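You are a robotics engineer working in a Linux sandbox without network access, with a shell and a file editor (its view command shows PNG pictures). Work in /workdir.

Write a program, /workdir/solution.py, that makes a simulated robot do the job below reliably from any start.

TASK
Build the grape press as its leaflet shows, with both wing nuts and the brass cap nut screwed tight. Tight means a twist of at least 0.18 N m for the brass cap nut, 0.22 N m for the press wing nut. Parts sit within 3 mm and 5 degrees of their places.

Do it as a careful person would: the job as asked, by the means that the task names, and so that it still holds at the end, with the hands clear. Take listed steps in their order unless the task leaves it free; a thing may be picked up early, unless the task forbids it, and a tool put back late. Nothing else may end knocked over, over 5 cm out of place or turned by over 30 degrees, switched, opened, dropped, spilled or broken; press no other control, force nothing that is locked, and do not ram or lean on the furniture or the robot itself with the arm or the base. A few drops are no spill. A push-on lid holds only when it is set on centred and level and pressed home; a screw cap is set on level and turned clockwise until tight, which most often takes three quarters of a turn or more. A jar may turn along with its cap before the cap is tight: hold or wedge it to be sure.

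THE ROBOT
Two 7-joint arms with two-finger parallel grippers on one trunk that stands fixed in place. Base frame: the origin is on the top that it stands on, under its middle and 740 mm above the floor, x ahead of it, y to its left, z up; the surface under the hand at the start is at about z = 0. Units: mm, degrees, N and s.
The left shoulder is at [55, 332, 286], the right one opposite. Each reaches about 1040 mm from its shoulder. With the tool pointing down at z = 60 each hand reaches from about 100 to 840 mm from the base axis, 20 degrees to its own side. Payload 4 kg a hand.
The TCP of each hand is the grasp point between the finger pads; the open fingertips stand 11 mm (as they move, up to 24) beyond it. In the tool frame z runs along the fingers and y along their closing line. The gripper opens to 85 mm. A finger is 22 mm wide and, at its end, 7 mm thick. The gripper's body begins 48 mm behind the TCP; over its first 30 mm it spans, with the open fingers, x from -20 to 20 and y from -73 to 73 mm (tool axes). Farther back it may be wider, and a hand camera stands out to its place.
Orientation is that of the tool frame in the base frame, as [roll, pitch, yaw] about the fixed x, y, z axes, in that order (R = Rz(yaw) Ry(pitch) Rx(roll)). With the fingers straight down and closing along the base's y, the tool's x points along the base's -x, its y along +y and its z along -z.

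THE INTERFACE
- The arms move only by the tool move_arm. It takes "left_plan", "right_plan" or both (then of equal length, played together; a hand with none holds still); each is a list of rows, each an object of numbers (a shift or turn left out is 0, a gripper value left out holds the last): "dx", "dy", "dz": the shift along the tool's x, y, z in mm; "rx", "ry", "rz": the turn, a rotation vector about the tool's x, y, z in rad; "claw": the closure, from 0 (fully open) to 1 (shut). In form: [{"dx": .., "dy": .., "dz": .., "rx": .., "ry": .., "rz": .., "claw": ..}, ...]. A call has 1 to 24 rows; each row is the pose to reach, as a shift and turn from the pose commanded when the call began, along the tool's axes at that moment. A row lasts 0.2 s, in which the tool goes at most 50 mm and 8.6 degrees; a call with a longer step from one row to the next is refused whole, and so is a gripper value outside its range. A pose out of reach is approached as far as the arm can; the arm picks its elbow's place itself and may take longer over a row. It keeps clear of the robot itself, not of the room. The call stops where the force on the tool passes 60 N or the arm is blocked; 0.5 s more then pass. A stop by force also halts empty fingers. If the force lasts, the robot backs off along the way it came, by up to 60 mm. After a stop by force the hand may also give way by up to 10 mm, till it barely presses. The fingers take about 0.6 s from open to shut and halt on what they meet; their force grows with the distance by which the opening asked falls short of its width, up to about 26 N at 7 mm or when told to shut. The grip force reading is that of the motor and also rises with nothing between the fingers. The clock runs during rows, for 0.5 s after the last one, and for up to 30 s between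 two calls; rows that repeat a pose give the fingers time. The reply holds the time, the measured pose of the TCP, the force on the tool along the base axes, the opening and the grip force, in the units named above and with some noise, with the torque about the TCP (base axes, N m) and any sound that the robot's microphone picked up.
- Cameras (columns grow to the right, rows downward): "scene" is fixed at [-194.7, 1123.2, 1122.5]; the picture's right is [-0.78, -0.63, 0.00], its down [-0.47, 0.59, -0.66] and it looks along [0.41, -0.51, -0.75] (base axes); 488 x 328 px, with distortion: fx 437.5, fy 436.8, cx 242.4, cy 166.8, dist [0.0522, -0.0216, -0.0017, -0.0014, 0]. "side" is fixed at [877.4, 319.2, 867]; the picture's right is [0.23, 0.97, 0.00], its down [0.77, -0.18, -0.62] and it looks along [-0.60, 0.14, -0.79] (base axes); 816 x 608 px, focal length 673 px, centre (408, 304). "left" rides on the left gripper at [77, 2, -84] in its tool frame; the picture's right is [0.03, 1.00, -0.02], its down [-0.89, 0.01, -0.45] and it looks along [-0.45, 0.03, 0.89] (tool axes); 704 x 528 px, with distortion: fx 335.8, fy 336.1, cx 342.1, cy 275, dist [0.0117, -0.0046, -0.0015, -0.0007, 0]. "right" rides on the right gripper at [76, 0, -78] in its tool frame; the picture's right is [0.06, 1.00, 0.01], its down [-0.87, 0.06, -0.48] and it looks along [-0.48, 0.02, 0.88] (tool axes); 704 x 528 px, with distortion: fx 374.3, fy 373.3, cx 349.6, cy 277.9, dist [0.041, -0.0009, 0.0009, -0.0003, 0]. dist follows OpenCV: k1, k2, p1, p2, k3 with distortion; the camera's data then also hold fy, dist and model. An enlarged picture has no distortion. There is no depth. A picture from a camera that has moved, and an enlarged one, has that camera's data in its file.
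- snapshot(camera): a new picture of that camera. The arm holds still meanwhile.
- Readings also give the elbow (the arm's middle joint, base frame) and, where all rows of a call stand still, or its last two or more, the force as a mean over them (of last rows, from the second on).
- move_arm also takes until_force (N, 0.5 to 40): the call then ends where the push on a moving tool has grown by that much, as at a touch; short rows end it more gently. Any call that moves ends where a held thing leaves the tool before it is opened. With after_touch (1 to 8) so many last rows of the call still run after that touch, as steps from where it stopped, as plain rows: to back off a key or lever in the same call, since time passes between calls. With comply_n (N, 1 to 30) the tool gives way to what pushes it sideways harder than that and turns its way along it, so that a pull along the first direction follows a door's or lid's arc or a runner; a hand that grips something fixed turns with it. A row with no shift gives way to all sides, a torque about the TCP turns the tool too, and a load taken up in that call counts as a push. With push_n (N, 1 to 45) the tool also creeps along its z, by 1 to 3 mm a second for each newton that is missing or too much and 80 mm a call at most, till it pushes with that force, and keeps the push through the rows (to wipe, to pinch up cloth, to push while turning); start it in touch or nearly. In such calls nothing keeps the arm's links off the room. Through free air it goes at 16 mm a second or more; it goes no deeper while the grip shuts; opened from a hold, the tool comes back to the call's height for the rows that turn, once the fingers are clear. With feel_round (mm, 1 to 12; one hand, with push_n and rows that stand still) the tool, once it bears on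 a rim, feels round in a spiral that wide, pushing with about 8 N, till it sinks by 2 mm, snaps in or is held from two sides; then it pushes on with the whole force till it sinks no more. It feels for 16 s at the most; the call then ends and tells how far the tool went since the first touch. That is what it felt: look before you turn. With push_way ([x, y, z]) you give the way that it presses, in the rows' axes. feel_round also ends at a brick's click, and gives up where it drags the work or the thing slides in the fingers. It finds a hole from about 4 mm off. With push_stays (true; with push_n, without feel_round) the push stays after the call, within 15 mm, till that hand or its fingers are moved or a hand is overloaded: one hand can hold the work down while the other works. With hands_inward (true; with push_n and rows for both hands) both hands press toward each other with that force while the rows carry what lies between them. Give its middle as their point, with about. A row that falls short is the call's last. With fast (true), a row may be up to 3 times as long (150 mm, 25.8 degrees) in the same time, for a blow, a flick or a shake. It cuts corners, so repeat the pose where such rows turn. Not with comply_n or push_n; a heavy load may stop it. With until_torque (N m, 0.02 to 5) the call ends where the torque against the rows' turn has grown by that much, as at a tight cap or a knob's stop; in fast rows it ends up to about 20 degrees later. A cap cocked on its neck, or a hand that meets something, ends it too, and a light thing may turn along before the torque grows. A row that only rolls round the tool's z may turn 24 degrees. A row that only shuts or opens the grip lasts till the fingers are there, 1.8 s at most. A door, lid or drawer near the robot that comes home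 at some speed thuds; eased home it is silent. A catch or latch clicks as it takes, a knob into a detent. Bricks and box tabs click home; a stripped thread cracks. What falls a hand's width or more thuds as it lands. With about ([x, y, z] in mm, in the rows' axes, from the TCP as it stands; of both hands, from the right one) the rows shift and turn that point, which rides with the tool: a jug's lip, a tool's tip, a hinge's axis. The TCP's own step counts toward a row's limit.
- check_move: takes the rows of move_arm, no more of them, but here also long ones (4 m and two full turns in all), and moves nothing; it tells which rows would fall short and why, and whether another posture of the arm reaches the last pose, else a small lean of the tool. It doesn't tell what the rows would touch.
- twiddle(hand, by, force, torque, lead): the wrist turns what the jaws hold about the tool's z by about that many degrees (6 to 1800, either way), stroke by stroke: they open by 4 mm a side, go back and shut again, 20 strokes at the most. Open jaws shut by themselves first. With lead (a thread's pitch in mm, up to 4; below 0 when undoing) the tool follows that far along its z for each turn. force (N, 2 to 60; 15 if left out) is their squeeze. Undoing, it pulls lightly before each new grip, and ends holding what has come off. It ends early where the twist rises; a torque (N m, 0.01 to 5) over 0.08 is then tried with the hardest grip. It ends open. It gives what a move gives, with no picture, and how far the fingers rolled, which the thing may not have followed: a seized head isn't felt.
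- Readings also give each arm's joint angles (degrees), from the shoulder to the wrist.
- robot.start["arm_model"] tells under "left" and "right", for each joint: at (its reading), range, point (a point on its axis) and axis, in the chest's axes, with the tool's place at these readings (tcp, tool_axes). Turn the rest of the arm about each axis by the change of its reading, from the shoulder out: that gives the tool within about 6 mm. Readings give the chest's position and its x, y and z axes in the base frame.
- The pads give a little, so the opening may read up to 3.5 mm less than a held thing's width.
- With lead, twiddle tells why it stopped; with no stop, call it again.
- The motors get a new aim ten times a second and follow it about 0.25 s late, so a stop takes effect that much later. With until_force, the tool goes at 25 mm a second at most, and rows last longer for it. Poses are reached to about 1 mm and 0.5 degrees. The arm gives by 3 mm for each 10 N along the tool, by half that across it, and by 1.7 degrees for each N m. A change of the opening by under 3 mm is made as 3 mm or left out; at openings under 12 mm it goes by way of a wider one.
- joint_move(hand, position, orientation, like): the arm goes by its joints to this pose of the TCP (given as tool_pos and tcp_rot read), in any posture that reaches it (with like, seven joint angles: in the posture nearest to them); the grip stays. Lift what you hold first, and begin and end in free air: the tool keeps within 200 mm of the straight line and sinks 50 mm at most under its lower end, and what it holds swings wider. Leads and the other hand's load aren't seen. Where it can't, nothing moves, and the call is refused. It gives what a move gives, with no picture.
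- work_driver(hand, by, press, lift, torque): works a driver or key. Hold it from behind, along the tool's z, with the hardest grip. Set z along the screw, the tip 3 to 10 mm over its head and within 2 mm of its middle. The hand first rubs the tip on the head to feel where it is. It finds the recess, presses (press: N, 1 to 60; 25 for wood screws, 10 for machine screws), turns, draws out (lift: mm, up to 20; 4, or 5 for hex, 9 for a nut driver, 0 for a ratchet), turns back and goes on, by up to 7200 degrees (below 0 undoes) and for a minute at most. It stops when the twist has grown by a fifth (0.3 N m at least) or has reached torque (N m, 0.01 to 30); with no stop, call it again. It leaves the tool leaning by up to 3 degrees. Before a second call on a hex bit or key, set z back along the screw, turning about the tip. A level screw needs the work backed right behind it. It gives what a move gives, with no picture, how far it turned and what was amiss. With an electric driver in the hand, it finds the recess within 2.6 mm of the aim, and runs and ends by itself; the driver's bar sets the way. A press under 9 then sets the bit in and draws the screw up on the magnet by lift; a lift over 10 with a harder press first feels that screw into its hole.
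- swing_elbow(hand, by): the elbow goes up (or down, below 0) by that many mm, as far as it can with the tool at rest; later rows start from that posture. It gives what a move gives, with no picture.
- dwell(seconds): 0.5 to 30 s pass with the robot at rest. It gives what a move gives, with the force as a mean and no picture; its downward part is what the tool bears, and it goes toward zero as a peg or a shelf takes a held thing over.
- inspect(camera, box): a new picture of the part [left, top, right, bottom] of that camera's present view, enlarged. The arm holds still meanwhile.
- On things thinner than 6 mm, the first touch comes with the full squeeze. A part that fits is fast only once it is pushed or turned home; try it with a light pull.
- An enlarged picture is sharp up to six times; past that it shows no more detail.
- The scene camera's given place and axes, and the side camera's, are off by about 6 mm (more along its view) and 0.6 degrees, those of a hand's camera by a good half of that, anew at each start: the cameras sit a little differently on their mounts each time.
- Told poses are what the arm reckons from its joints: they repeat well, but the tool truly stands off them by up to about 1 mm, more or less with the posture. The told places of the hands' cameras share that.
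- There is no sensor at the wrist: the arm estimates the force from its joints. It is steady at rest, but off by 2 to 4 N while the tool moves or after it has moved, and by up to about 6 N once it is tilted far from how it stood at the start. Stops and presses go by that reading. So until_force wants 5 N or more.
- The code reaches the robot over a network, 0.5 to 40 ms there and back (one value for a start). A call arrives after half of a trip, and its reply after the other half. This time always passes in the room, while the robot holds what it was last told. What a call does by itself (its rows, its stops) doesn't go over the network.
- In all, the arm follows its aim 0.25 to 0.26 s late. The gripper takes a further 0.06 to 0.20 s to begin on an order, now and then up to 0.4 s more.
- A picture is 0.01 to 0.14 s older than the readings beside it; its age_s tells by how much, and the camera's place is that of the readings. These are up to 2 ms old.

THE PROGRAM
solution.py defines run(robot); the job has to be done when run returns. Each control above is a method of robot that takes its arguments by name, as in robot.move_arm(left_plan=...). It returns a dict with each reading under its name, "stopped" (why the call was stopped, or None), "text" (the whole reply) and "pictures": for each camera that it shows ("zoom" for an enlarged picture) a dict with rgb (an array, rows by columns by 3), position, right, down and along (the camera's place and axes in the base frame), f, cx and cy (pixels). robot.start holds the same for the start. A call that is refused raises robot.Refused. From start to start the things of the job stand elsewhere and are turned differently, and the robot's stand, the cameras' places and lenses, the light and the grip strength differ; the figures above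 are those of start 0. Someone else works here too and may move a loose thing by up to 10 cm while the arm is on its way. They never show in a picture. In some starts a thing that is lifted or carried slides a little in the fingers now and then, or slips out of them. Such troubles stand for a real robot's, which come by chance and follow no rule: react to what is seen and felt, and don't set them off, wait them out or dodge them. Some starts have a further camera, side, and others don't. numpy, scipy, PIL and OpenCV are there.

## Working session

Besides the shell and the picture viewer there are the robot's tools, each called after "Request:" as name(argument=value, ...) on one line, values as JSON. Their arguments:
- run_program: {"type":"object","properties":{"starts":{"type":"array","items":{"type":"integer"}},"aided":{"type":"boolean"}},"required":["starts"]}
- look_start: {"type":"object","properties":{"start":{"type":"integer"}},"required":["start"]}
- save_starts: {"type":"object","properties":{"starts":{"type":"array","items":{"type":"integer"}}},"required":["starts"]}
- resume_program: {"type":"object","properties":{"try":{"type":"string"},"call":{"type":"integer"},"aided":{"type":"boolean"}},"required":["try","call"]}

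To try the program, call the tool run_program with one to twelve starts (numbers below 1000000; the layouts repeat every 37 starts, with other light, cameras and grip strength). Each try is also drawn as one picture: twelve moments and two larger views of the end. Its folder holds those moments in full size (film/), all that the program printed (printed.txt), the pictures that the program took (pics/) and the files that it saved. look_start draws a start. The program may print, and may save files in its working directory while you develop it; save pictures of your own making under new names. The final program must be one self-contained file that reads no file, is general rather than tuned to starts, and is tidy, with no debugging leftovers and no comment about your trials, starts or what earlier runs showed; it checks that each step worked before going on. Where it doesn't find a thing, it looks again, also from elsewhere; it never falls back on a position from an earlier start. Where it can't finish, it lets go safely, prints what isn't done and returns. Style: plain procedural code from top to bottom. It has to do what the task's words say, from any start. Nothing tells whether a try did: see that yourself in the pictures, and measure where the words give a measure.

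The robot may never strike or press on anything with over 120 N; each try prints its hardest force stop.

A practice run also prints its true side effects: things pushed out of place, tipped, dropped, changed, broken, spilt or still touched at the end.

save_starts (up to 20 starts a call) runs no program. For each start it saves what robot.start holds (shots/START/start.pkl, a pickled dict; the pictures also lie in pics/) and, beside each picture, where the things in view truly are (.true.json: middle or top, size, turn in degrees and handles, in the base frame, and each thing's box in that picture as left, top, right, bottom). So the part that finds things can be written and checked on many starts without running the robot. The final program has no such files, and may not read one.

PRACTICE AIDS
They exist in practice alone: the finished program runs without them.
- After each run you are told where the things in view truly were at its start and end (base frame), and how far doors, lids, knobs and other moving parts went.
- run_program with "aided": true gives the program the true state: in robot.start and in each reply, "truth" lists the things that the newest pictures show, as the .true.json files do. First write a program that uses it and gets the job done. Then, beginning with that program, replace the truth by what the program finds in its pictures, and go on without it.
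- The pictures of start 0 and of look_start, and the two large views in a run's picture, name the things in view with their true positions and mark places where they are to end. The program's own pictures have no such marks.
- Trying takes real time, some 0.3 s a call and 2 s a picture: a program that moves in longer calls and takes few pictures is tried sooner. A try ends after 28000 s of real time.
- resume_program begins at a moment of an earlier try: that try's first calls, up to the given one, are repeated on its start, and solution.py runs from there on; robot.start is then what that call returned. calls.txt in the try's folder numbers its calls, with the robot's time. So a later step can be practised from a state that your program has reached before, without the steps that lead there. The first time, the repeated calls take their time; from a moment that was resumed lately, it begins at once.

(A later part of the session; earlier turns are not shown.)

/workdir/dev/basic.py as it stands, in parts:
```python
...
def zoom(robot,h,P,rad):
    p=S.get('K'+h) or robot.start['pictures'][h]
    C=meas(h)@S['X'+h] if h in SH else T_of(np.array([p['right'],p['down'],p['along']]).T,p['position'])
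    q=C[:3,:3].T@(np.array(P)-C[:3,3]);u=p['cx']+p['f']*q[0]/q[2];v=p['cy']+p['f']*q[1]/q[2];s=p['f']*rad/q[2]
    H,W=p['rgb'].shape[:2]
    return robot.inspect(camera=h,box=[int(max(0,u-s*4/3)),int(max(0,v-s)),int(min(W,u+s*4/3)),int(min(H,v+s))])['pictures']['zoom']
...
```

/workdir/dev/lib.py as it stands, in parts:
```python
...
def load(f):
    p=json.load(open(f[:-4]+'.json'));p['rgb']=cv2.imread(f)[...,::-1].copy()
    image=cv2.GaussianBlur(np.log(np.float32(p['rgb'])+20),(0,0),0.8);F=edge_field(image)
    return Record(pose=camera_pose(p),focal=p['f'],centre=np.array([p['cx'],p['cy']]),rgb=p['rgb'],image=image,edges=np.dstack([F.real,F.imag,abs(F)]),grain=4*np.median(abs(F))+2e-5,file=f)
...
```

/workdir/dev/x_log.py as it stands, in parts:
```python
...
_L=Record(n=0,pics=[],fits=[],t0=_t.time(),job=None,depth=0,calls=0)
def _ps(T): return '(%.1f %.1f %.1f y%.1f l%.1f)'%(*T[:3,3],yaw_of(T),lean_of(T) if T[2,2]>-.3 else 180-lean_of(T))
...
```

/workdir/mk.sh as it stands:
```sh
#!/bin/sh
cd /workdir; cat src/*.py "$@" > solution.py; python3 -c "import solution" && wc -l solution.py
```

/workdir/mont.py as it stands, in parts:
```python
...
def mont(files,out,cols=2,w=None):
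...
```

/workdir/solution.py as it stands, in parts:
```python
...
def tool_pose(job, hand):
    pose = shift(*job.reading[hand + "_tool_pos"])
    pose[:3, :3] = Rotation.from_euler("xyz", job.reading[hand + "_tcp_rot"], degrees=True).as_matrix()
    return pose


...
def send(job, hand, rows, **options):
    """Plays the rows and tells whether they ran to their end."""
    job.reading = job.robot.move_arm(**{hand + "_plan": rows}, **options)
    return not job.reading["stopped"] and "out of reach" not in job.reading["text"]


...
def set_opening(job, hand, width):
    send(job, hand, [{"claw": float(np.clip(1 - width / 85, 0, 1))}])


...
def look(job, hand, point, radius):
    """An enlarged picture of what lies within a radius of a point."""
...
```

View /workdir/runs/011_start1/film.png

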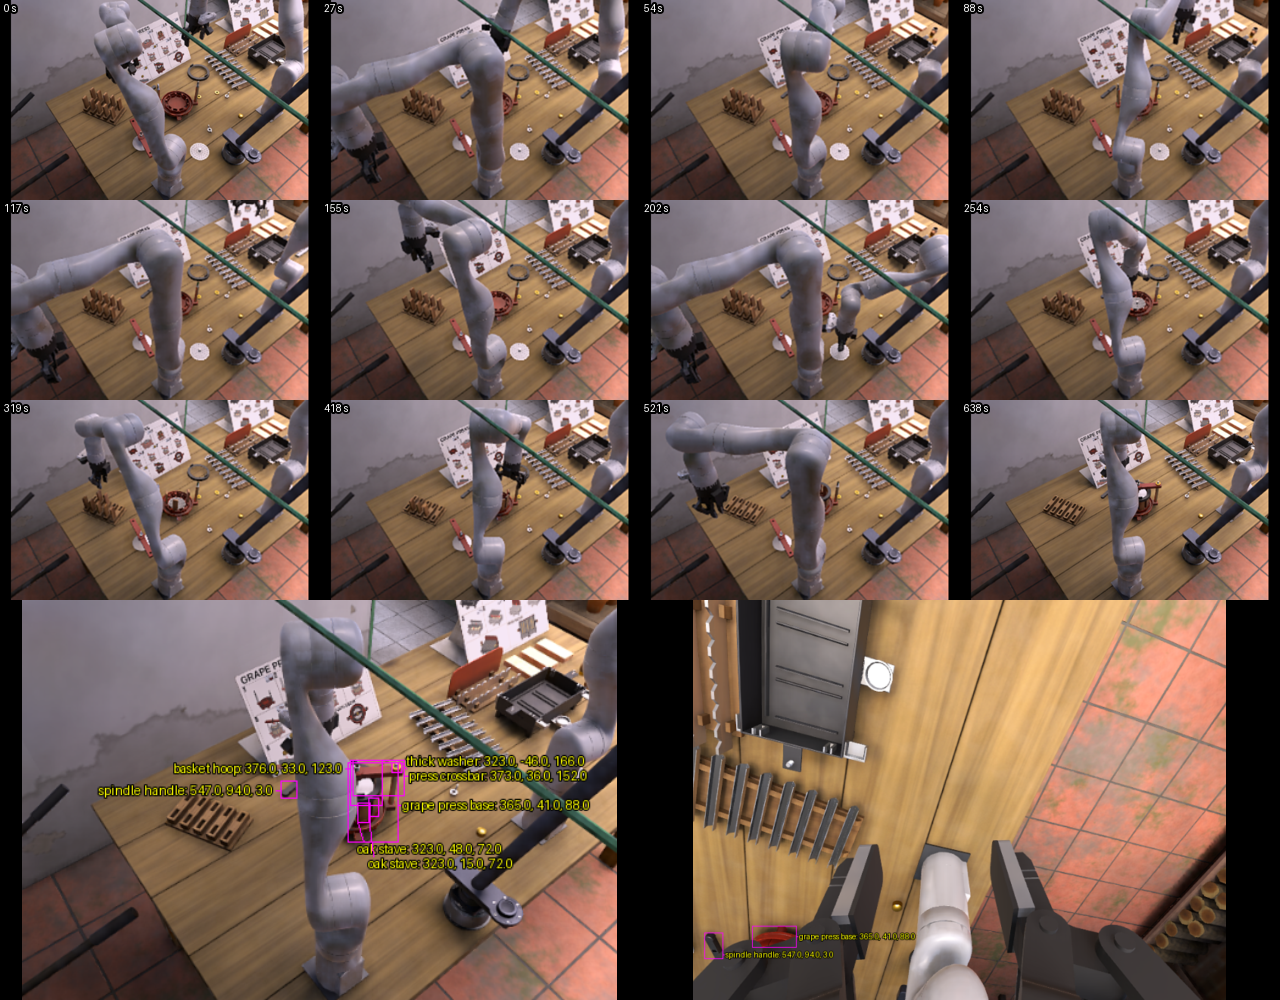

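```bash
cd /workdir && for s in 3 5; do echo == $s; grep -v '^ *$' runs/011_start$s/printed.txt | cut -c1-170 | sed 's/stopped in row.*got//' ; done
```

```text
== 3
[t11 w13 p2] base (309.4 -43.3 0.0 y84.4 l0.0) 0.9189636893226626
  calib n 14 rms [3.36 2.44 4.23 2.68 4.14 1.5 ] [ 6.69  5.05 -0.59 -0.03  1.57 -1.04  1.12  5.92 -0.17 -0.46  0.29  1.84 -0.43 -6.26  0.3   0.35  0.15]
[t62 w56 p16] calibrated True (305.0 -36.2 -0.6 y84.4 l0.0) 0.9334
[t103 w107 p26] survey leaflet (593.1 -88.0 -0.6 y14.0 l0.0) base(305.0 -36.2 -0.6 y84.4 l0.0) full rack(527.7 272.7 0.7 y-54.1 l0.0) crossbar(240.6 191.7 -0.2 y31.1 l0.1
[0.59 0.56 0.54 0.53 0.53 0.51 0.51 0.51 0.46 0.45]
[t131 w131 p29] staves (556.4 328.9 10.5 y-54.4 l0.2) (577.4 270.2 10.4 y-54.2 l0.2) (511.3 297.4 10.4 y-54.0 l0.2) (514.7 224.2 10.4 y-53.8 l0.3) (447.0 250.9 10.6 y-52.
[t131 w132 p29] TAKE strainer (529.4 -290.6 -0.5 y-0.0 l0.0) right cost 0.6 w 13 tool (529.4 -290.6 29.1 y-0.0 l0.0) -> (305.0 -36.2 57.0 y24.4 l0.0)
   sight p29 True 0.65 [ 0.1  0.2 -1. ] [-0.  -0.   0.1]
   took True w -0.2 36.8 [1.4, -0.6, -1.5]
   held p30 0.46 [-0.  -0.2 -5.9] [-0.1  3.6  0. ] w -0.2
   base p31 0.53 sh 0.61 [ 0.2  0.3 -0.7] [ 0.  0. -0.]
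   short 1.0 [-0.12  0.39] [0.2, -1.5, 7.0] [-0.03, 0.06, 0.18]
   sight p32 True 0.74 [-0.8  0.2  0.2] [-0. -0. -0.]
   placed [-0.81  0.19  0.19] [-0.   -0.03 -0.  ]
[t166 w160 p33] TAKE stave (556.4 328.9 10.5 y-54.4 l0.2) left cost 2.6 w 26 tool (556.6 328.7 101.3 y35.6 l0.2) -> (310.1 18.0 117.5 y-95.7 l0.0)
   sight p33 True 0.57 [ 0.1 -0.3 -0.3] [-1.  -0.1  0.1]
   took True w 0.1 36.8 [1.2, -1.6, -0.3]
   held p34 0.60 [ 0.1  1.4 -3. ] [ 2.  -0.7 -0.1] w 0.1
   base p35 0.58 sh 0.78 [ 0.4 -1.   0.4] [0.  0.  0.1]
   short -1.2 [-0.12  0.06] [0.1, 0.3, 0.2] [-0.31, 0.15, -0.01]
   sight p36 True 0.58 [0.4 0.1 0.2] [ 1.1 -0.1  0.5]
   placed [0.36 0.12 0.25] [ 1.11 -0.12  0.46]
[t196 w193 p37] TAKE stave (577.4 270.2 10.4 y-54.2 l0.2) left cost 0.2 w 26 tool (577.7 270.2 101.2 y35.8 l0.2) -> (300.6 -89.7 117.9 y84.4 l0.0)
   sight p37 True 0.63 [ 0.5  0.3 -0.3] [-0.5 -0.3  0.3]
   took True w 0.1 36.7 [-0.7, 1.4, -1.7]
   held p38 0.62 [-0.2  0.4 -3.3] [ 1.7 -0.2 -0. ] w 0.1
   base p39 0.51 sh 0.76 [-0.4  1.4  0.2] [-0. -0.  0.]
   short -1.8 [ 0.28 -0.51] [1.6, 1.2, 1.1] [-0.4, 0.49, -0.07]
   sight p40 True 0.60 [0.1 0.2 0.1] [ 0.9 -0.1 -0. ]
   placed [0.13 0.15 0.07] [ 0.89 -0.05 -0.03]
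[t224 w221 p41] TAKE stave (511.3 297.4 10.4 y-54.0 l0.2) left cost 1.1 w 26 tool (510.9 297.3 101.2 y-144.0 l0.2) -> (254.7 -14.3 118.0 y-23.5 l0.0)
   sight p41 True 0.67 [-0.2 -0.7 -0.4] [ 0.3  0.1 -0.2]
   took True w 0.1 36.7 [3.5, 0.0, -1.9]
   held p42 0.55 [-0.2 -0.2 -2.8] [-1.4  0.4  0.2] w 0.1
   base p43 0.56 sh 0.75 [ 1.  -0.7 -0.2] [-0.  0.  0.]
   short -0.9 [-0.32  0.17] [1.8, -0.9, 1.9] [-0.2, 0.17, -0.24]
   sight p44 True 0.48 [0.2 0.1 0.1] [-0.4  0.1 -0.3]
   placed [0.2  0.12 0.08] [-0.4   0.05 -0.34]
[t255 w255 p45] TAKE stave (514.7 224.2 10.4 y-53.8 l0.3) left cost 1.1 w 26 tool (515.2 224.5 101.2 y36.2 l0.3) -> (354.8 -56.7 117.9 y-23.5 l0.0)
   sight p45 True 0.60 [-0.2 -0.9 -0.4] [-0.4 -0.2 -0.1]
   took True w 0.1 36.6 [-0.2, -0.8, -0.8]
   held p46 0.62 [-0.3  0.6 -3.1] [ 1.7 -0.4 -0.2] w 0.1
   base p47 0.54 sh 0.58 [-0.5 -0.3  0.3] [-0.   0.  -0.1]
   short -1.4 [0.33 0.04] [1.3, -0.1, 1.9] [-0.22, 0.37, -0.11]
   sight p48 True 0.59 [ 0.1 -1.5  0.1] [-0.8  0.1 -0.2]
   placed [ 0.1  -1.49  0.1 ] [-0.81  0.14 -0.18]
[t278 w282 p49] TAKE stave (447.0 250.9 10.6 y-52.0 l0.3) left cost 3.3 w 9 tool (447.5 251.1 101.8 y-52.0 l0.3) -> (278.0 11.2 118.6 y-149.7 l0.0)
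   sight p49 True 0.69 [ 0.6 -0.3 -0.5] [ 0.2 -0.7 -0.1]
   took True w -0.2 36.6 [0.6, -0.8, -0.1]
   held p50 0.52 [-1.3 -0.3 -2.3] [-0.4  0.1  0.1] w -0.2
   base p51 0.51 sh 0.63 [-0.6 -0.4 -0.4] [ 0.  -0.   0.1]
   short -0.5 [0.46 0.2 ] [-0.8, 1.3, 3.6] [-0.35, -0.09, 0.07]
   sight p52 True 0.61 [-1.3 -0.8  0.3] [-0.3  0.7 -0.2]
   placed [-1.31 -0.76  0.28] [-0.33  0.68 -0.22]
[t302 w310 p53] TAKE stave (546.9 246.8 9.1 y-54.2 l0.1) left cost 1.6 w 9 tool (546.7 246.8 100.4 y125.8 l0.1) -> (252.8 -47.8 118.2 y-77.6 l0.0)
   sight p53 True 0.71 [ 0.3 -1.3  0.2] [-0.  -0.6  0.1]
   took True w -0.2 36.7 [1.0, 0.6, -1.0]
   held p54 0.68 [-1.   0.1 -1.3] [0.  1.2 0.5] w -0.2
   base p55 0.53 sh 0.63 [ 0.4  0.4 -0.1] [0.  0.  0.1]
   short 0.1 [-0.04 -0.11] [2.7, -1.7, 1.5] [0.01, 0.44, -0.06]
   sight p56 True 0.65 [ 0.7 -0.2  0.6] [ 0.1 -0.1 -0.2]
   placed [ 0.72 -0.2   0.62] [ 0.05 -0.11 -0.19]
[t338 w343 p57] TAKE stave (482.0 201.7 10.3 y-54.3 l0.2) left cost 1.6 w 9 tool (482.3 201.4 101.5 y-54.3 l0.2) -> (269.5 -76.4 118.1 y-41.4 l0.0)
   sight p57 True 0.69 [ 1.2 -0.1 -0. ] [-0.1  0.   1. ]
   !send left 4 {} stopped in row 4 (left hand): the held thing left the tool; the commanded pose is now the measured one [] (483.2 201.1 141.9 y-53.3 l0.0) [0.4, 0.4, 1.
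   took True w -9.3 27.2 [0.4, 0.4, 1.3]
Not done: dropped
[t356 w357 p58] END
== 5
[t18 w19 p4] base (456.6 -101.1 0.0 y54.9 l0.0) 0.9726706723232199
  calib n 14 rms [0.59 0.6  0.73 1.9  1.51 0.86] [-6.15 -2.85 -3.33 -0.09  1.32 -3.55  0.89 -6.63 -0.43 -0.03 -0.09  1.61 -0.13 -2.61 -0.33  0.05  0.14]
[t67 w62 p18] calibrated True (455.4 -107.8 -3.3 y54.8 l0.0) 0.9855
[t134 w143 p32] survey leaflet (583.8 215.0 -3.3 y88.0 l0.0) base(455.4 -107.8 -3.3 y54.8 l0.0) full rack(244.5 173.0 -2.8 y-78.4 l0.0) crossbar(196.0 -134.7 -2.8 y-72.0 
[0.54 0.5  0.5  0.48 0.45 0.45 0.45 0.45 0.44 0.41 0.24]
[t167 w169 p35] staves (155.4 190.3 6.9 y-78.9 l0.2) (249.6 143.3 7.1 y-77.3 l0.4) (331.1 159.9 6.9 y-78.0 l0.1) (318.6 222.0 7.0 y-78.7 l0.3) (209.0 134.4 6.8 y-78.8 l0.
[t167 w169 p35] TAKE strainer (657.2 -199.3 -3.1 y-0.0 l0.0) right cost 0.5 w 14 tool (657.2 -199.3 26.8 y-0.0 l0.0) -> (455.4 -107.8 56.1 y-5.2 l0.0)
   sight p35 True 0.49 [-0.9 -0.  -1.3] [ 0.  -0.1  0.1]
   took True w -0.3 44.9 [3.1, 1.7, -1.1]
   held p36 0.47 [-1.4  0.  -0.7] [ 0.2  0.1 -0. ] w -0.3
   base p37 0.61 sh 0.59 [ 0.1 -0.  -0.4] [ 0.  -0.  -0.1]
   short -1.0 [-0.72  0.65] [-0.8, 1.4, 0.6] [-0.28, -0.16, 0.25]
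   sight p38 True 0.69 [ 0.7  1.  -0.5] [ 0.  -0.1  0. ]
   placed [ 0.71  1.01 -0.51] [ 0.01 -0.06  0.01]
[t197 w196 p39] TAKE stave (155.4 190.3 6.9 y-78.9 l0.2) right cost 1.3 w 28 tool (153.8 189.9 103.1 y11.1 l9.8) -> (487.4 -62.6 122.0 y54.7 l10.0)
   sight p39 True 0.62 [ 0.8 -1.1  0. ] [-0.4  0.1  0.3]
   took True w -0.1 44.7 [0.0, 1.6, 0.5]
   held p40 0.53 [ 0.6  0.5 -3. ] [ 1.2  0.1 -0.1] w -0.1
   base p41 0.58 sh 0.67 [0.2 0.4 0.1] [ 0.   0.  -0.1]
   short -1.6 [-0.12 -0.16] [-0.7, -0.3, 1.8] [-0.18, 0.02, 0.32]
   sight p42 True 0.65 [-0.5 -1.5 -0.1] [0.4 0.2 0.1]
   placed [-0.53 -1.51 -0.09] [0.37 0.19 0.06]
[t220 w222 p43] TAKE stave (249.6 143.3 7.1 y-77.3 l0.4) right cost 0.5 w 28 tool (250.2 143.4 102.4 y12.7 l0.4) -> (422.2 -154.0 121.1 y54.6 l0.0)
   sight p43 True 0.55 [ 1.2 -0.8 -0.4] [-0.2  0.1  0.2]
   took True w -0.1 44.9 [-0.1, 0.5, 0.4]
   held p44 0.54 [ 0.8 -0.3 -2.9] [ 1.5 -0.2 -0.3] w -0.1
   base p45 0.57 sh 0.70 [-0.1 -0.2  0.1] [ 0.  -0.   0.2]
   short -1.0 [-0.33 -0.85] [-0.2, -1.0, -0.1] [-0.18, 0.03, 0.22]
   sight p46 True 0.61 [-0.5 -0.3 -0.1] [ 0.2  0.2 -0.2]
   placed [-0.52 -0.26 -0.08] [ 0.17  0.16 -0.23]
[t242 w249 p47] TAKE stave (331.1 159.9 6.9 y-78.0 l0.1) right cost 0.6 w 28 tool (331.1 159.8 102.1 y12.0 l0.1) -> (421.2 -61.7 121.2 y126.8 l0.0)
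   sight p47 True 0.59 [ 1.1  0.3 -0.2] [ 0.2  0.1 -0.4]
   took True w -0.1 44.8 [0.0, 1.4, 0.6]
   held p48 0.61 [ 0.6 -1.3 -2.8] [ 0.6 -0.1  0.1] w -0.1
   base p49 0.54 sh 0.59 [-0.5  0.6  0.1] [ 0.  -0.  -0.1]
   short -1.0 [ 0.18 -0.35] [3.0, 0.2, -0.1] [-0.53, 0.06, 0.09]
   sight p50 True 0.58 [ 0.2 -1.6 -0.2] [ 0.  -0.   0.1]
   placed [ 0.18 -1.61 -0.25] [ 0.03 -0.04  0.1 ]
[t266 w278 p51] TAKE stave (318.6 222.0 7.0 y-78.7 l0.3) right cost 0.2 w 28 tool (318.1 222.0 102.2 y11.3 l0.3) -> (489.0 -153.6 121.3 y-53.3 l0.0)
   sight p51 True 0.60 [-1.2 -0.1 -0.2] [-0.3  0.2  0.8]
   took True w -0.1 45.1 [0.8, -0.9, -0.2]
   held p52 0.47 [ 1.2 -0.3 -1.1] [ 0.5 -1.  -0. ] w -0.1
   base p53 0.50 sh 0.58 [ 0.6 -0.9  0.4] [-0.  -0.   0.2]
   short -1.0 [-0.16  0.28] [0.6, 0.3, 0.2] [-0.1, 0.01, 0.06]
   sight p54 True 0.65 [-0.7 -1.6 -0.4] [-0.9  0.2  0.2]
   placed [-0.75 -1.57 -0.35] [-0.86  0.18  0.17]
[t292 w306 p55] TAKE stave (209.0 134.4 6.8 y-78.8 l0.3) right cost 2.5 w 10 tool (209.4 134.8 102.6 y101.2 l0.3) -> (454.9 -50.5 122.2 y0.9 l0.0)
   sight p55 True 0.70 [ 1.7 -0.1  0. ] [ 0.2 -0.4  0.4]
   took True w 0.1 44.6 [2.0, 0.7, 1.5]
   held p56 0.59 [-0.1  0.5 -1. ] [ 0.1  0.9 -0.3] w 0.1
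   base p57 0.53 sh 0.73 [ 0.   0.8 -0.5] [ 0.   0.  -0.1]
   short -0.5 [ 0.21 -0.07] [0.4, 0.0, 3.6] [-0.05, 0.15, 0.21]
   sight p58 True 0.70 [ 0.  -0.6  0.3] [-0.2 -0.1  0.3]
   placed [ 0.02 -0.61  0.28] [-0.15 -0.1   0.27]
[t320 w333 p59] TAKE stave (290.4 151.7 6.9 y-74.8 l0.2) right cost 1.3 w 10 tool (290.6 151.4 102.6 y-74.8 l0.2) -> (400.5 -90.3 121.8 y72.7 l0.0)
   sight p59 True 0.67 [-0.   0.1  0.2] [ 0.   0.6 -0.4]
   took True w 0.1 44.6 [1.6, -0.2, -1.1]
   held p60 0.61 [ 1.2 -0.2 -1.2] [-0. -1. -0.] w 0.1
   base p61 0.52 sh 0.55 [-0.5 -0.3 -0.3] [0. 0. 0.]
   short 0.0 [ 0.41 -0.09] [1.2, -1.7, 5.1] [-0.15, 0.14, 0.17]
   sight p62 True 0.63 [-0.5  0.9  0.3] [0.2 0.5 0. ]
   placed [-0.5   0.87  0.27] [0.19 0.52 0.02]
[t346 w360 p63] TAKE stave (237.2 206.4 7.0 y-78.6 l0.2) right cost 2.4 w 10 tool (236.9 206.7 102.7 y101.4 l0.2) -> (400.9 -126.3 121.5 y108.8 l0.0)
   sight p63 True 0.69 [ 1.9 -0.5  0.1] [-0.2 -0.6  0.4]
   took True w 0.1 45.1 [2.5, -0.5, 1.5]
   held p64 0.51 [-0.6  0.  -1.5] [ 0.   1.  -0.1] w 0.1
   base p65 0.52 sh 0.56 [0.5 0.1 0.2] [0.  0.  0.1]
   short -0.4 [-0.19 -0.79] [-0.6, -0.6, 3.3] [-0.3, -0.2, 0.09]
   sight p66 True 0.76 [ 1.5 -0.6  0.4] [-0.2 -0.8  0.1]
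   placed [ 1.54 -0.62  0.36] [-0.15 -0.85  0.11]
[t369 w384 p67] TAKE stave (277.5 213.3 7.1 y-78.1 l1.1) right cost 1.3 w 10 tool (277.5 215.1 102.8 y101.9 l1.1) -> (456.2 -164.7 121.6 y0.8 l0.0)
   sight p67 True 0.76 [ 0.5 -0.3 -0.2] [ 0.1  0.1 -0.2]
   took True w 0.1 44.8 [1.2, 1.1, -0.7]
   held p68 0.70 [-0.8  0.4 -1.1] [ 0.4  1.3 -0.1] w 0.1
   base p69 0.50 sh 0.54 [ 0.  -0.  -0.3] [-0.   0.  -0.2]
   short 0.1 [ 0.07 -0.36] [-0.1, -1.6, 6.2] [-0.03, 0.2, 0.23]
   sight p70 True 0.73 [0.5 0.  0.3] [ 0.  -0.2  0.2]
   placed [0.51 0.01 0.32] [ 0.01 -0.16  0.19]
[t394 w409 p71] TAKE stave (196.7 198.8 6.9 y-78.7 l0.2) right cost 1.3 w 10 tool (196.3 198.6 102.7 y101.3 l0.2) -> (510.1 -124.5 121.3 y-107.4 l0.0)
   sight p71 True 0.67 [ 1.7 -1.1  0.1] [-0.3 -0.4  0.2]
   took True w 0.1 44.3 [-1.1, 0.7, -0.5]
   held p72 0.54 [-0.1  0.6 -1.5] [ 0.2  0.8 -0.3] w 0.1
   base p73 0.49 sh 0.47 [ 0.3 -0.4  0.2] [ 0.  -0.   0.4]
   short -0.4 [-0.1 -0. ] [1.1, 0.9, 4.2] [-0.15, 0.23, 0.03]
   sight p74 True 0.76 [ 1.7 -0.6  0.4] [-0.1 -1.  -0.3]
   placed [ 1.66 -0.6   0.35] [-0.14 -0.97 -0.33]
[t422 w438 p75] TAKE stave (169.3 128.4 7.1 y-77.5 l1.0) right cost 1.3 w 10 tool (169.1 126.8 102.8 y102.5 l1.0) -> (510.0 -88.7 121.6 y109.1 l0.0)
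   sight p75 True 0.46 [ 2.6 -1.7  0.1] [-0.4 -0.9 -0.9]
   took True w 0.1 45.1 [-0.4, -1.5, -0.6]
   held p76 0.41 [ 0.7  0.1 -1.2] [ 0.3  0.3 -0.2] w 0.1
   base p77 0.51 sh 0.54 [-0.3  0.4  0.4] [ 0.   0.  -0.3]
   short -0.5 [ 0.21 -0.2 ] [1.8, 0.6, 3.7] [-0.31, 0.27, 0.11]
   sight p78 True 0.68 [0.3 0.4 0.2] [ 0.1 -0.4 -0.1]
   placed [0.32 0.37 0.19] [ 0.09 -0.45 -0.12]
[t450 w464 p79] TAKE hoop (661.9 102.7 -4.9 y2.7 l0.0) left cost 0.3 w 5 tool (664.8 43.2 36.3 y2.7 l0.0) -> (504.2 -141.9 153.0 y54.7 l0.1)
   sight p79 True 0.60 [ 1.1 -0.7  1.8] [ 0.   0.  -0.9]
   took True w -0.1 42.6 [-0.7, 1.0, -2.9]
   held p80 0.51 [ 0.8 -0.1 -1.9] [-0.2 -0.1  0.7] w -0.1
   base p81 0.46 sh 0.46 [-0.3  0.2 -0.2] [-0.  -0.   0.1]
   short 4.1 [ 0.38 -0.94] [1.0, -1.9, 5.0] [0.3, -0.03, 0.13]
   held p82 0.53 [0.  0.  0.1] [ 0.  -0.1  0. ] w -0.1
   base p83 0.43 sh 0.46 [ 0.2  0.1 -0.2] [-0. -0. -0.]
   short 4.2 [ 0.78 -1.74] [-1.5, -2.1, 6.4] [0.42, 0.14, 0.38]
   held p84 0.52 [-0.   0.1 -0. ] [0.  0.  0.2] w -0.1
   base p85 0.43 sh 0.46 [-0.  -0.2 -0. ] [-0.  0.  0.]
   short 3.0 [1.65 0.83] [2.8, 1.3, 5.6] [-0.27, 0.34, 0.3]
   sight p86 False 0.12 [ 6.2 -6.3 -0.1] [ -0.   -0.  -19.1]
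   placed [-0.  0.  0.] [-0. -0. -0.]
[t491 w514 p87] TAKE crossbar (196.0 -134.7 -2.8 y-72.0 l0.0) left cost 0.0 w 35 tool (196.0 -134.7 62.2 y-72.0 l0.0) -> (455.2 -107.5 175.5 y54.8 l0.0)
   sight p87 True 0.51 [ 0.7 -0.5  0.3] [-0.   0.1  0. ]
   took True w 0.0 44.3 [-0.7, -0.7, -3.9]
   held p88 0.39 [ 0.3 -0.2 -0.4] [-0.2  0.4 -0.2] w 0.0
   base p89 0.14 sh 0.09 [-0. -0.  0.] [-0. -0. -0.]
   !send left 15 {'until_force': 12} stopped in row 5 (left hand): the force on the tool changed by as much as was asked; the commanded pose now lies on the row's line, a
   short 42.0 [-0.25 -0.32] [-2.5, 0.1, -2.7] [-0.16, -0.14, 0.19]
   held p90 0.37 [2.4 0.1 0.6] [ 0.1 -3.3  0.1] w 0.0
   base p91 0.15 sh 0.08 [-0. -0.  0.] [-0. -0. -0.]
   !send left 15 {'until_force': 12} stopped in row 5 (left hand): the force on the tool changed by as much as was asked; the commanded pose now lies on the row's line, a
   short 41.6 [-1.88 -2.34] [-0.8, 0.0, -1.4] [-0.03, 0.16, 0.11]
   held p92 0.37 [2.8 0.1 0.7] [ 0.1 -3.8  0.1] w 0.0
   base p93 0.17 sh 0.10 [-0. -0.  0.] [-0. -0. -0.]
   !send left 15 {'until_force': 12} stopped in row 5 (left hand): the force on the tool changed by as much as was asked; the commanded pose now lies on the row's line, a
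   short 41.8 [-1.24 -1.37] [0.5, -0.2, -0.4] [0.21, 0.24, 0.23]
   sight p94 False 0.09 [-9.2  1.3  0.2] [-0.  -0.   0.5]
   placed [ 0. -0.  0.] [-0.  0. -0.]
[t526 w552 p95] TAKE washer (635.6 -15.6 -3.3 y-0.0 l0.0) left cost 0.3 w 25 tool (635.6 -15.6 22.1 y60.0 l0.0) -> (513.1 -25.3 195.1 y-85.2 l0.0)
   sight p95 True 0.72 [-1.4  0.2 -0.3] [-0.  0. -0.]
   took True w -0.6 44.8 [-3.1, -0.5, -1.1]
   held p96 0.50 [-0.5 -0.7  0.1] [-2.6  0.1 -0. ] w -0.6
   base p97 0.30 sh 0.20 [-0.4  0.5  0. ] [ 0.   0.  -0.1]
   !send left 13 {'until_force': 12} stopped in row 4 (left hand): the force on the tool changed by as much as was asked; the commanded pose now lies on the row's line, a
   short 36.4 [0.62 0.47] [-1.4, 1.3, 4.3] [0.04, -0.06, 0.17]
   held p98 0.60 [-0.2 -0.1  0. ] [ 1.1 -0.  -0. ] w -1.8
   base p99 0.28 sh 0.18 [ 0.3 -0.1 -0.1] [ 0.  0. -0.]
   !send left 13 {'until_force': 12} stopped in row 5 (left hand): the force on the tool changed by as much as was asked; the commanded pose now lies on the row's line, a
   short 36.5 [-0.41 -2.09] [0.0, 0.4, 2.2] [-0.14, 0.14, -0.04]
   held p100 0.57 [-0.1 -0.2 -0.1] [-0.8 -0.  -0. ] w -1.8
   base p101 0.31 sh 0.20 [-0.2  0.1  0. ] [-0.  0.  0.]
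   !send left 13 {'until_force': 12} stopped in row 4 (left hand): the force on the tool changed by as much as was asked; the commanded pose now lies on the row's line, a
   short 36.1 [0.94 0.34] [-0.8, 0.7, 3.1] [-0.03, -0.16, 0.15]
   sight p102 False 0.04 [-0.2 -0.6 -0.1] [ 0. -0.  0.]
   placed [ 0.  0. -0.] [-0. -0.  0.]
[t556 w591 p103] TAKE washer (735.5 -75.2 -3.3 y-0.0 l0.0) right cost 1.5 w 25 tool (735.0 -75.2 22.9 y-0.0 l10.0) -> (396.2 -189.9 195.8 y34.7 l10.0)
   sight p103 True 0.76 [-0.9 -0.5 -0.4] [0. 0. 0.]
   took False w 14.2 0.0 [0.2, 0.8, 0.6]
[t579 w605 p104] TAKE washer (734.6 -75.7 -3.7 y0.0 l0.0) right cost 2.3 w 25 tool (734.2 -76.1 22.5 y40.0 l10.0) -> (396.2 -189.9 195.8 y34.7 l10.0)
   sight p104 False 0.01 [-9.5  8.2  0. ] [-0.  0. -0.]
[t591 w612 p106]   found again washer (704.7 -5.1 -3.8 y0.0 l0.0)
   took False w 60.6 0.1 [-0.9, 0.8, 0.5]
[t591 w612 p106] TAKE washer (704.7 -5.1 -3.8 y0.0 l0.0) right cost 1.2 w 25 tool (704.1 -5.1 22.4 y0.0 l10.0) -> (396.2 -189.9 195.8 y34.7 l10.0)
   sight p106 True 0.80 [-0.3 -0.8  0.7] [ 0.  0. -0.]
   took True w -0.6 44.3 [-0.1, 1.9, -0.4]
   held p107 0.68 [-0.5 -0.5 -0.9] [-0.1  1.2  0. ] w -0.6
   base p108 0.42 sh 0.12 [ 0.6 -0.8 -0. ] [0.  0.  0.1]
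   short -1.2 [ 0.07 -0.34] [1.0, -1.3, 1.2] [0.24, 0.24, 0.04]
   sight p109 False 0.30 [ 2.4  0.6 -0.2] [0.  0.  0.1]
   placed [-0.  0.  0.] [0. 0. 0.]
[t613 w631 p110] TAKE wing nut (691.5 -111.9 -3.3 y-67.8 l0.0) right cost 0.5 w 22 tool (691.5 -111.9 22.9 y-67.8 l0.0) -> (513.7 -25.4 203.7 y94.8 l0.0)
   sight p110 True 0.31 [12.   4.  -0.4] [-0.   0.   3.4]
   took False w 63.5 0.0 [-0.6, 0.2, 0.6]
[t621 w636 p111] TAKE wing nut (699.7 -121.6 -3.7 y-64.4 l0.0) right cost 0.5 w 22 tool (699.7 -121.6 22.5 y115.6 l0.0) -> (513.7 -25.4 203.7 y34.8 l0.0)
   sight p111 True 0.32 [ 0.4  0.3 -0.1] [ 0.  -0.  -3.9]
   took True w -1.2 45.0 [1.7, 0.1, -0.6]
   held p112 0.07 [0. 0. 0.] [-0.  0. -0.] w -1.2
   base p113 0.28 sh 0.30 [-0.3  0.6  0.1] [ 0.  -0.   0.2]
   !send right 6 {'until_force': 12} stopped in row 6 (right hand): the force on the tool changed by as much as was asked; the commanded pose now lies on the row's line, 
   short 8.1 [1.52 0.02] [3.6, 1.7, 1.6] [0.06, 0.08, 0.26]
Not done: nut
[t646 w657 p114] END
```

```bash
cd /workdir && cat > dev/v.py <<'E'
import sys
exec(open('/workdir/dev/lib.py').read())
run=glob.glob(f'/workdir/runs/{sys.argv[1]}')[0]
F=sorted(glob.glob(run+'/pics/*zoom.png'),key=lambda f:int(f.split('/')[-1].split('_')[0]))
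try:
    L=pickle.load(open(run+'/log.pkl','rb'));F=F[len(F)-len(L['pics']):]
except Exception as e: print(e)
import subprocess
subprocess.run(['python3','/workdir/mont.py',sys.argv[2]]+[F[int(i)] for i in sys.argv[3:]])
E
python3 dev/v.py 011_start5 3x520 78 80 81 83 85 86 ; cat mont.py
```

```text
import cv2,sys,numpy as np
def mont(files,out,cols=2,w=None):
    ims=[cv2.imread(f) if isinstance(f,str) else f for f in files]
    if w is None: w=min(ims[0].shape[1],1700//cols)
    h=int(ims[0].shape[0]*w/ims[0].shape[1])
    o=[]
    for f,i in zip(files,ims):
        i=cv2.resize(i,(w,h),interpolation=cv2.INTER_AREA)
        if isinstance(f,str):
            p=f.split('/'); lab=p[-1][:-4] if len(p)<4 else p[1].split('_')[-1]+' '+p[-1][:-4]
            cv2.putText(i,lab,(3,13),0,0.45,(0,255,255),1)
        o.append(i)
    while len(o)%cols: o.append(np.zeros_like(o[0]))
    cv2.imwrite(out,np.vstack([np.hstack(o[i:i+cols]) for i in range(0,len(o),cols)]))
if __name__=='__main__':
    c=sys.argv[1].split('x')
    mont(sys.argv[2:],'tmp/m.png',int(c[0]),int(c[1]) if len(c)>1 else None)
```

View /workdir/tmp/m.png

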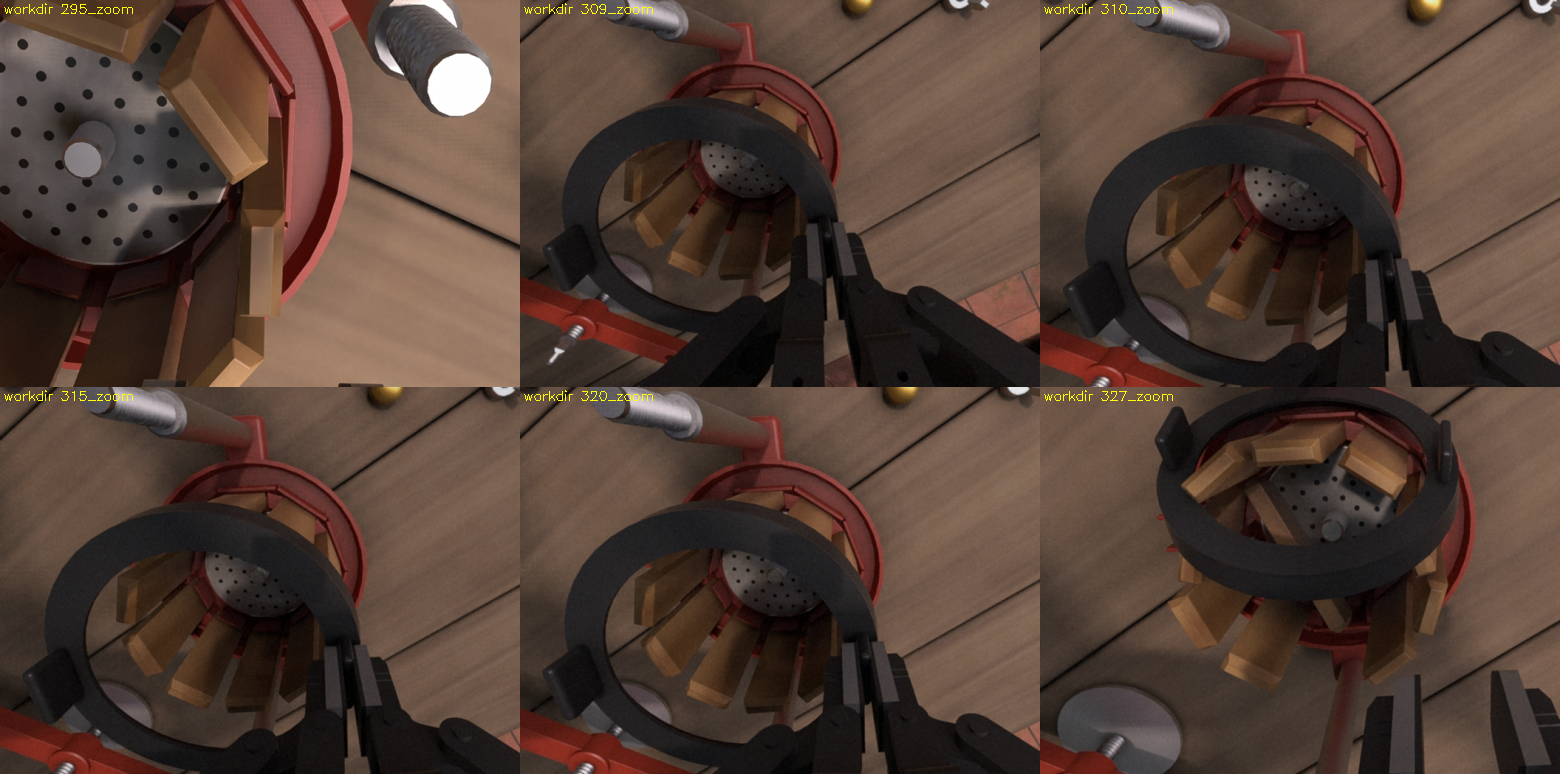

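```bash
cd /workdir && sed -n 305,330p runs/011_start5/calls.txt | cut -c1-260; grep -v '^ *$' runs/011_start9/printed.txt | cut -c1-170 | sed 's/stopped in row.*got//' | grep -A12 'TAKE hoop'; python3 dev/v.py 011_start1 2x760 83 84 85 89
```

```text
305 518.4 s move_arm
306 519.9 s move_arm
307 520.8 s move_arm
308 520.8 s inspect
309 520.9 s inspect
310 521.6 s move_arm
311 523.3 s move_arm
312 524.2 s move_arm
313 525.1 s move_arm
314 526.0 s move_arm
315 526.0 s inspect
316 527.4 s move_arm
317 530.9 s move_arm
318 530.9 s inspect
319 532.2 s move_arm
320 533.2 s move_arm
321 535.3 s move_arm
322 536.4 s move_arm
323 537.7 s move_arm
324 543.1 s move_arm
325 545.6 s move_arm
326 545.6 s inspect
327 545.6 s inspect
328 546.5 s move_arm
329 547.9 s move_arm
330 548.6 s move_arm
[t415 w438 p71] TAKE hoop (371.6 376.7 -2.1 y-66.6 l0.0) left cost 0.2 w 5 tool (425.9 400.1 38.9 y113.4 l0.0) -> (231.2 560.5 153.1 y89.9 l0.0)
   sight p71 True 0.62 [1.  1.4 0.4] [-0.   0.   1.4]
   took True w -0.1 25.4 [-0.7, -0.9, -3.6]
   held p72 0.52 [ 0.9  0.5 -2.5] [ 0.7  0.4 -1.1] w -0.1
   base p73 0.41 sh 0.36 [0.7 0.2 0.1] [-0.   0.   0.1]
   !send left 7 {'until_force': 12} stopped in row 7 (left hand): the force on the tool changed by as much as was asked; the commanded pose now lies on the row's line, as
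   short 3.6 [0.61 0.36] [-2.3, -0.6, -3.1] [0.32, -0.02, 0.02]
   held p74 0.51 [-0.  -0.1  0.5] [-0.1 -0.3  0. ] w -0.1
   base p75 0.41 sh 0.37 [-0.1 -0.2 -0.1] [-0.  0.  0.]
   short 1.0 [0.66 1.13] [-1.8, -0.6, 8.8] [-0.05, 0.09, 0.1]
   sight p76 True 0.53 [-1.2 -4.   2.1] [ 0.2 -0.3 -1.4]
   placed [-1.18 -3.97  2.15] [ 0.21 -0.27 -1.44]
[t442 w474 p77] TAKE crossbar (292.3 792.7 -0.7 y-65.7 l0.0) left cost 0.1 w 35 tool (292.4 792.7 63.9 y-65.7 l0.0) -> (172.1 559.9 175.7 y90.0 l0.0)
```

View /workdir/tmp/m.png

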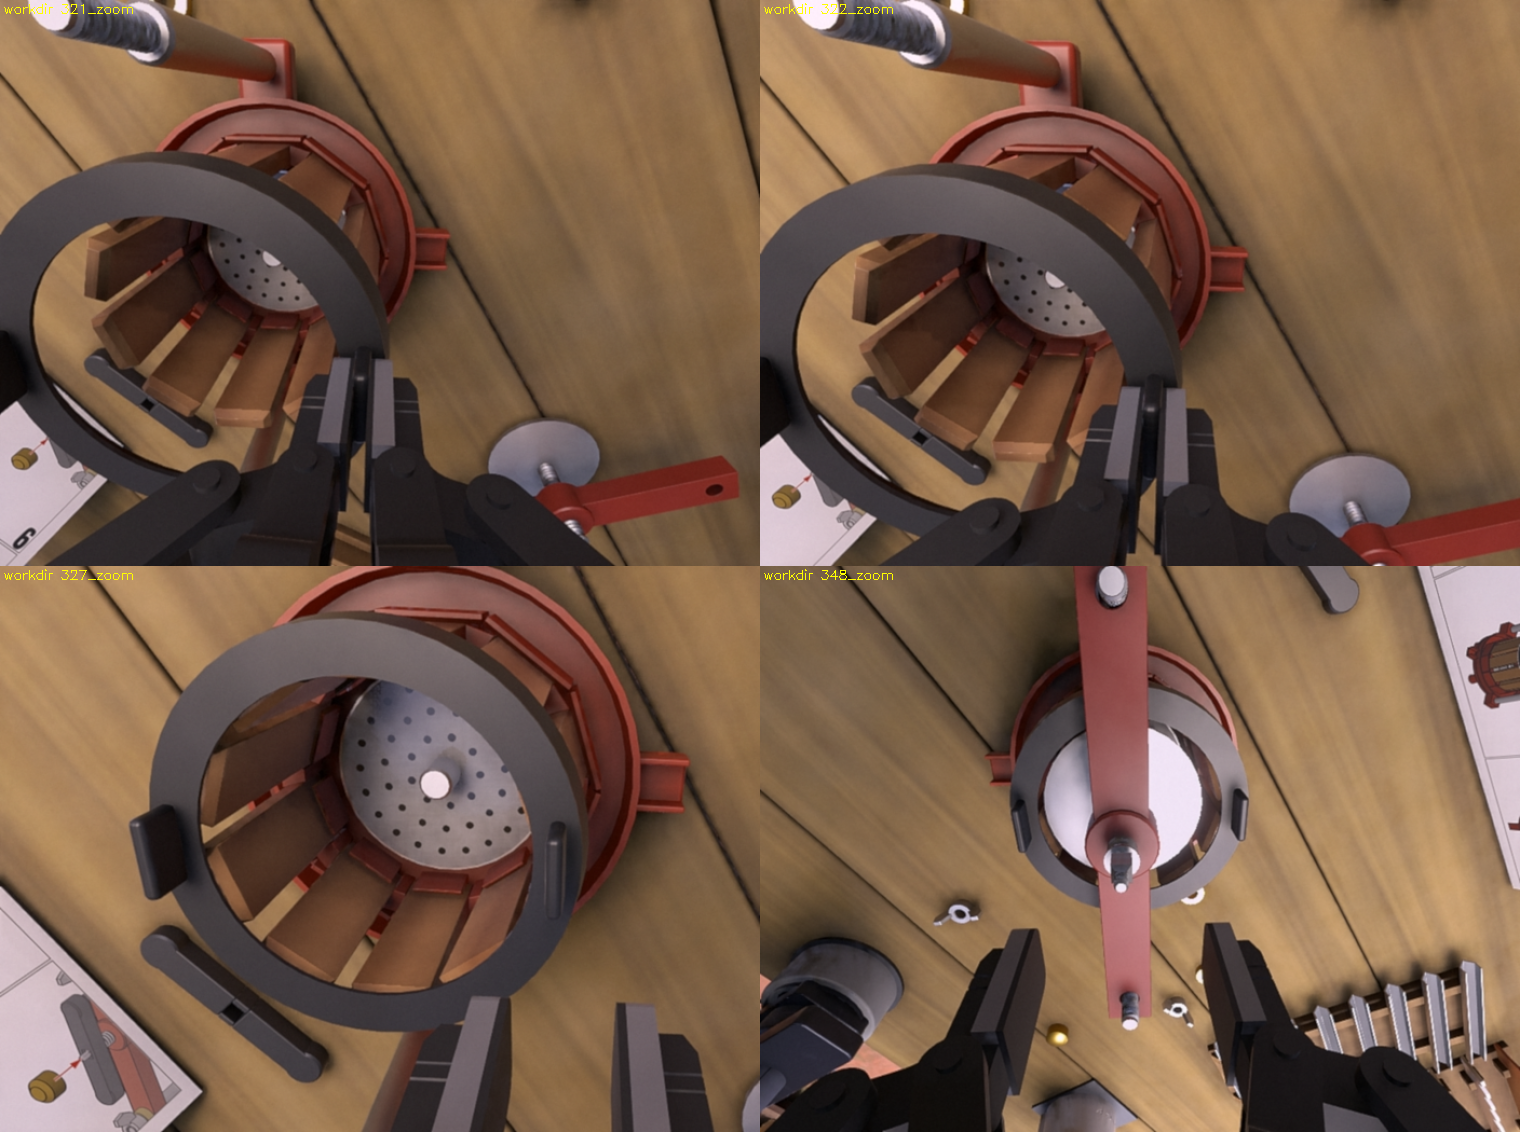

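```bash
cd /workdir && tail -3 runs/011_start1/calls.txt && cat > dev/mkres.py <<'E'
"""python3 dev/mkres.py RUN STEP|end script.py : builds solution.py that resumes with the job state of that run"""
import sys,base64,subprocess,zlib
exec(open('/workdir/dev/lib.py').read())
L=pickle.load(open(glob.glob(f'/workdir/runs/{sys.argv[1]}')[0]+'/log.pkl','rb'))
if sys.argv[2]=='end': J=pickle.dumps(L['job']);print('calls',L.get('calls'))
else:
    c,J=L['snaps'][int(sys.argv[2])];print('resume at call',c)
open('/workdir/tmp/x_res.py','w').write(f'''
import base64 as _b,zlib as _z,pickle as _pk
_STEP={sys.argv[2]!r}
def _state(robot):
    job=Record(**_pk.loads(_z.decompress(_b.b64decode({base64.b64encode(zlib.compress(J))!r}))))
    job.robot=robot;job.reading=robot.start
    if 'left_tool_pos' not in job.reading: job.reading=robot.dwell(seconds=0.5)
    _L.job=job
    return job
'''+open(sys.argv[3]).read())
subprocess.run(['/workdir/mk.sh','tmp/x_res.py','dev/x_log.py'])
E
cat > dev/e1.py <<'E'
def st(job,h,tag):
    T=tool_pose(job,h);r=job.reading
    print(tag,'t%.1f'%r['time_s'],_ps(T),'q7 %.1f'%r[h+'_joint angles'][6],'F',r[h+'_force'],'T',r[h+'_torque'],'w',r[h+'_grip_width'],(r['stopped'] or '')[:110],[l for l in r['text'].split('\n') if 'sound' in l or 'hear' in l])
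def run(robot):
    job=_state(robot);plan=job.plan;h=plan.hand
    st(job,h,'start');print(plan.held)
    axis=plan.held[:3,3].tolist()
    def roll(by,step=6,**o):
        n=int(np.ceil(abs(by)/step))
        send(job,h,[{'rz':float(np.radians(by*(i+1)/n))} for i in range(n)],about=axis,**o)
    job.reading=robot.dwell(seconds=0.5);st(job,h,'dwell')
    look(job,h,(tool_pose(job,h)@plan.held)[:3,3],45)
    done=False
    for k in range(8):
        set_opening(job,h,60)
        look(job,h,(tool_pose(job,h)@plan.held)[:3,3],45)
        if k or job.reading[h+'_joint angles'][6]>-10:
            roll(-90,8);roll(-90,8)
        st(job,h,'back')
        set_opening(job,h,0);st(job,h,'shut')
        for i in range(4):
            roll(45,push_n=6,until_torque=0.3);st(job,h,' roll %d %d'%(k,i))
            if k+i==0: print(job.reading['text'])
            if job.reading['stopped']:
                print(job.reading['text']);done=True;break
        if done:break
    job.reading=robot.dwell(seconds=0.5);st(job,h,'dwell')
    look(job,h,(tool_pose(job,h)@plan.held)[:3,3],45)
E
python3 dev/mkres.py 011_start1 end dev/e1.py
```

```text
354 635.4 s inspect
355 636.2 s move_arm
356 638.0 s move_arm
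1200 solution.py
calls None
```

Request:
resume_program(try="011_start1", call=356)

```text
start 1: the program ran to its end; ended at 722 s after 46 calls; force stops 0; side effects: gp washer1 is still touched; picture: runs/012_start1/film.png
truly, at the start (base frame, mm): grape press base middle [365.0, 41.0, 88.0], turned -122.0 degrees; strainer disc middle [104.0, 116.0, 7.0], turned -154.0 degrees; oak stave middle [660.0, 360.0, 53.0], turned -62.0 degrees; oak stave middle [625.0, 342.0, 53.0], turned -62.0 degrees; oak stave middle [590.0, 324.0, 53.0], turned 117.0 degrees; oak stave middle [555.0, 305.0, 53.0], turned -62.0 degrees; oak stave middle [520.0, 287.0, 53.0], turned -62.0 degrees; oak stave middle [632.0, 416.0, 53.0], turned -62.0 degrees; oak stave middle [596.0, 397.0, 53.0], turned 118.0 degrees; oak stave middle [561.0, 379.0, 53.0], turned -62.0 degrees; oak stave middle [526.0, 361.0, 53.0], turned -64.0 degrees; oak stave middle [491.0, 342.0, 53.0], turned -62.0 degrees; basket hoop middle [499.0, -228.0, 12.0], turned 96.0 degrees; press crossbar middle [301.0, 303.0, 44.0], turned -10.0 degrees; spindle handle middle [547.0, 94.0, 3.0], turned 103.0 degrees; thick washer middle [356.0, -105.0, 0.0], turned 32.0 degrees
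truly, at the end (base frame, mm): grape press base middle [365.0, 41.0, 88.0], turned -122.0 degrees; strainer disc middle [372.0, 36.0, 36.0], turned -14.0 degrees; oak stave middle [402.0, 82.0, 72.0], turned 149.0 degrees; oak stave middle [370.0, 90.0, 72.0], turned -175.0 degrees; oak stave middle [409.0, -6.0, 72.0], turned 40.0 degrees; oak stave middle [345.0, -11.0, 72.0], turned -33.0 degrees; oak stave middle [339.0, 76.0, 72.0], turned -139.0 degrees; oak stave middle [323.0, 48.0, 72.0], turned -104.0 degrees; oak stave middle [378.0, -19.0, 72.0], turned -176.0 degrees; oak stave middle [424.0, 57.0, 72.0], turned -68.0 degrees; oak stave middle [427.0, 23.0, 72.0], turned 77.0 degrees; oak stave middle [323.0, 15.0, 72.0], turned 112.0 degrees; basket hoop middle [376.0, 34.0, 122.0], turned 59.0 degrees; press crossbar middle [373.0, 36.0, 152.0], turned 59.0 degrees; spindle handle middle [547.0, 94.0, 3.0], turned 103.0 degrees; thick washer middle [323.0, -46.0, 166.0], turned 170.0 degrees
```

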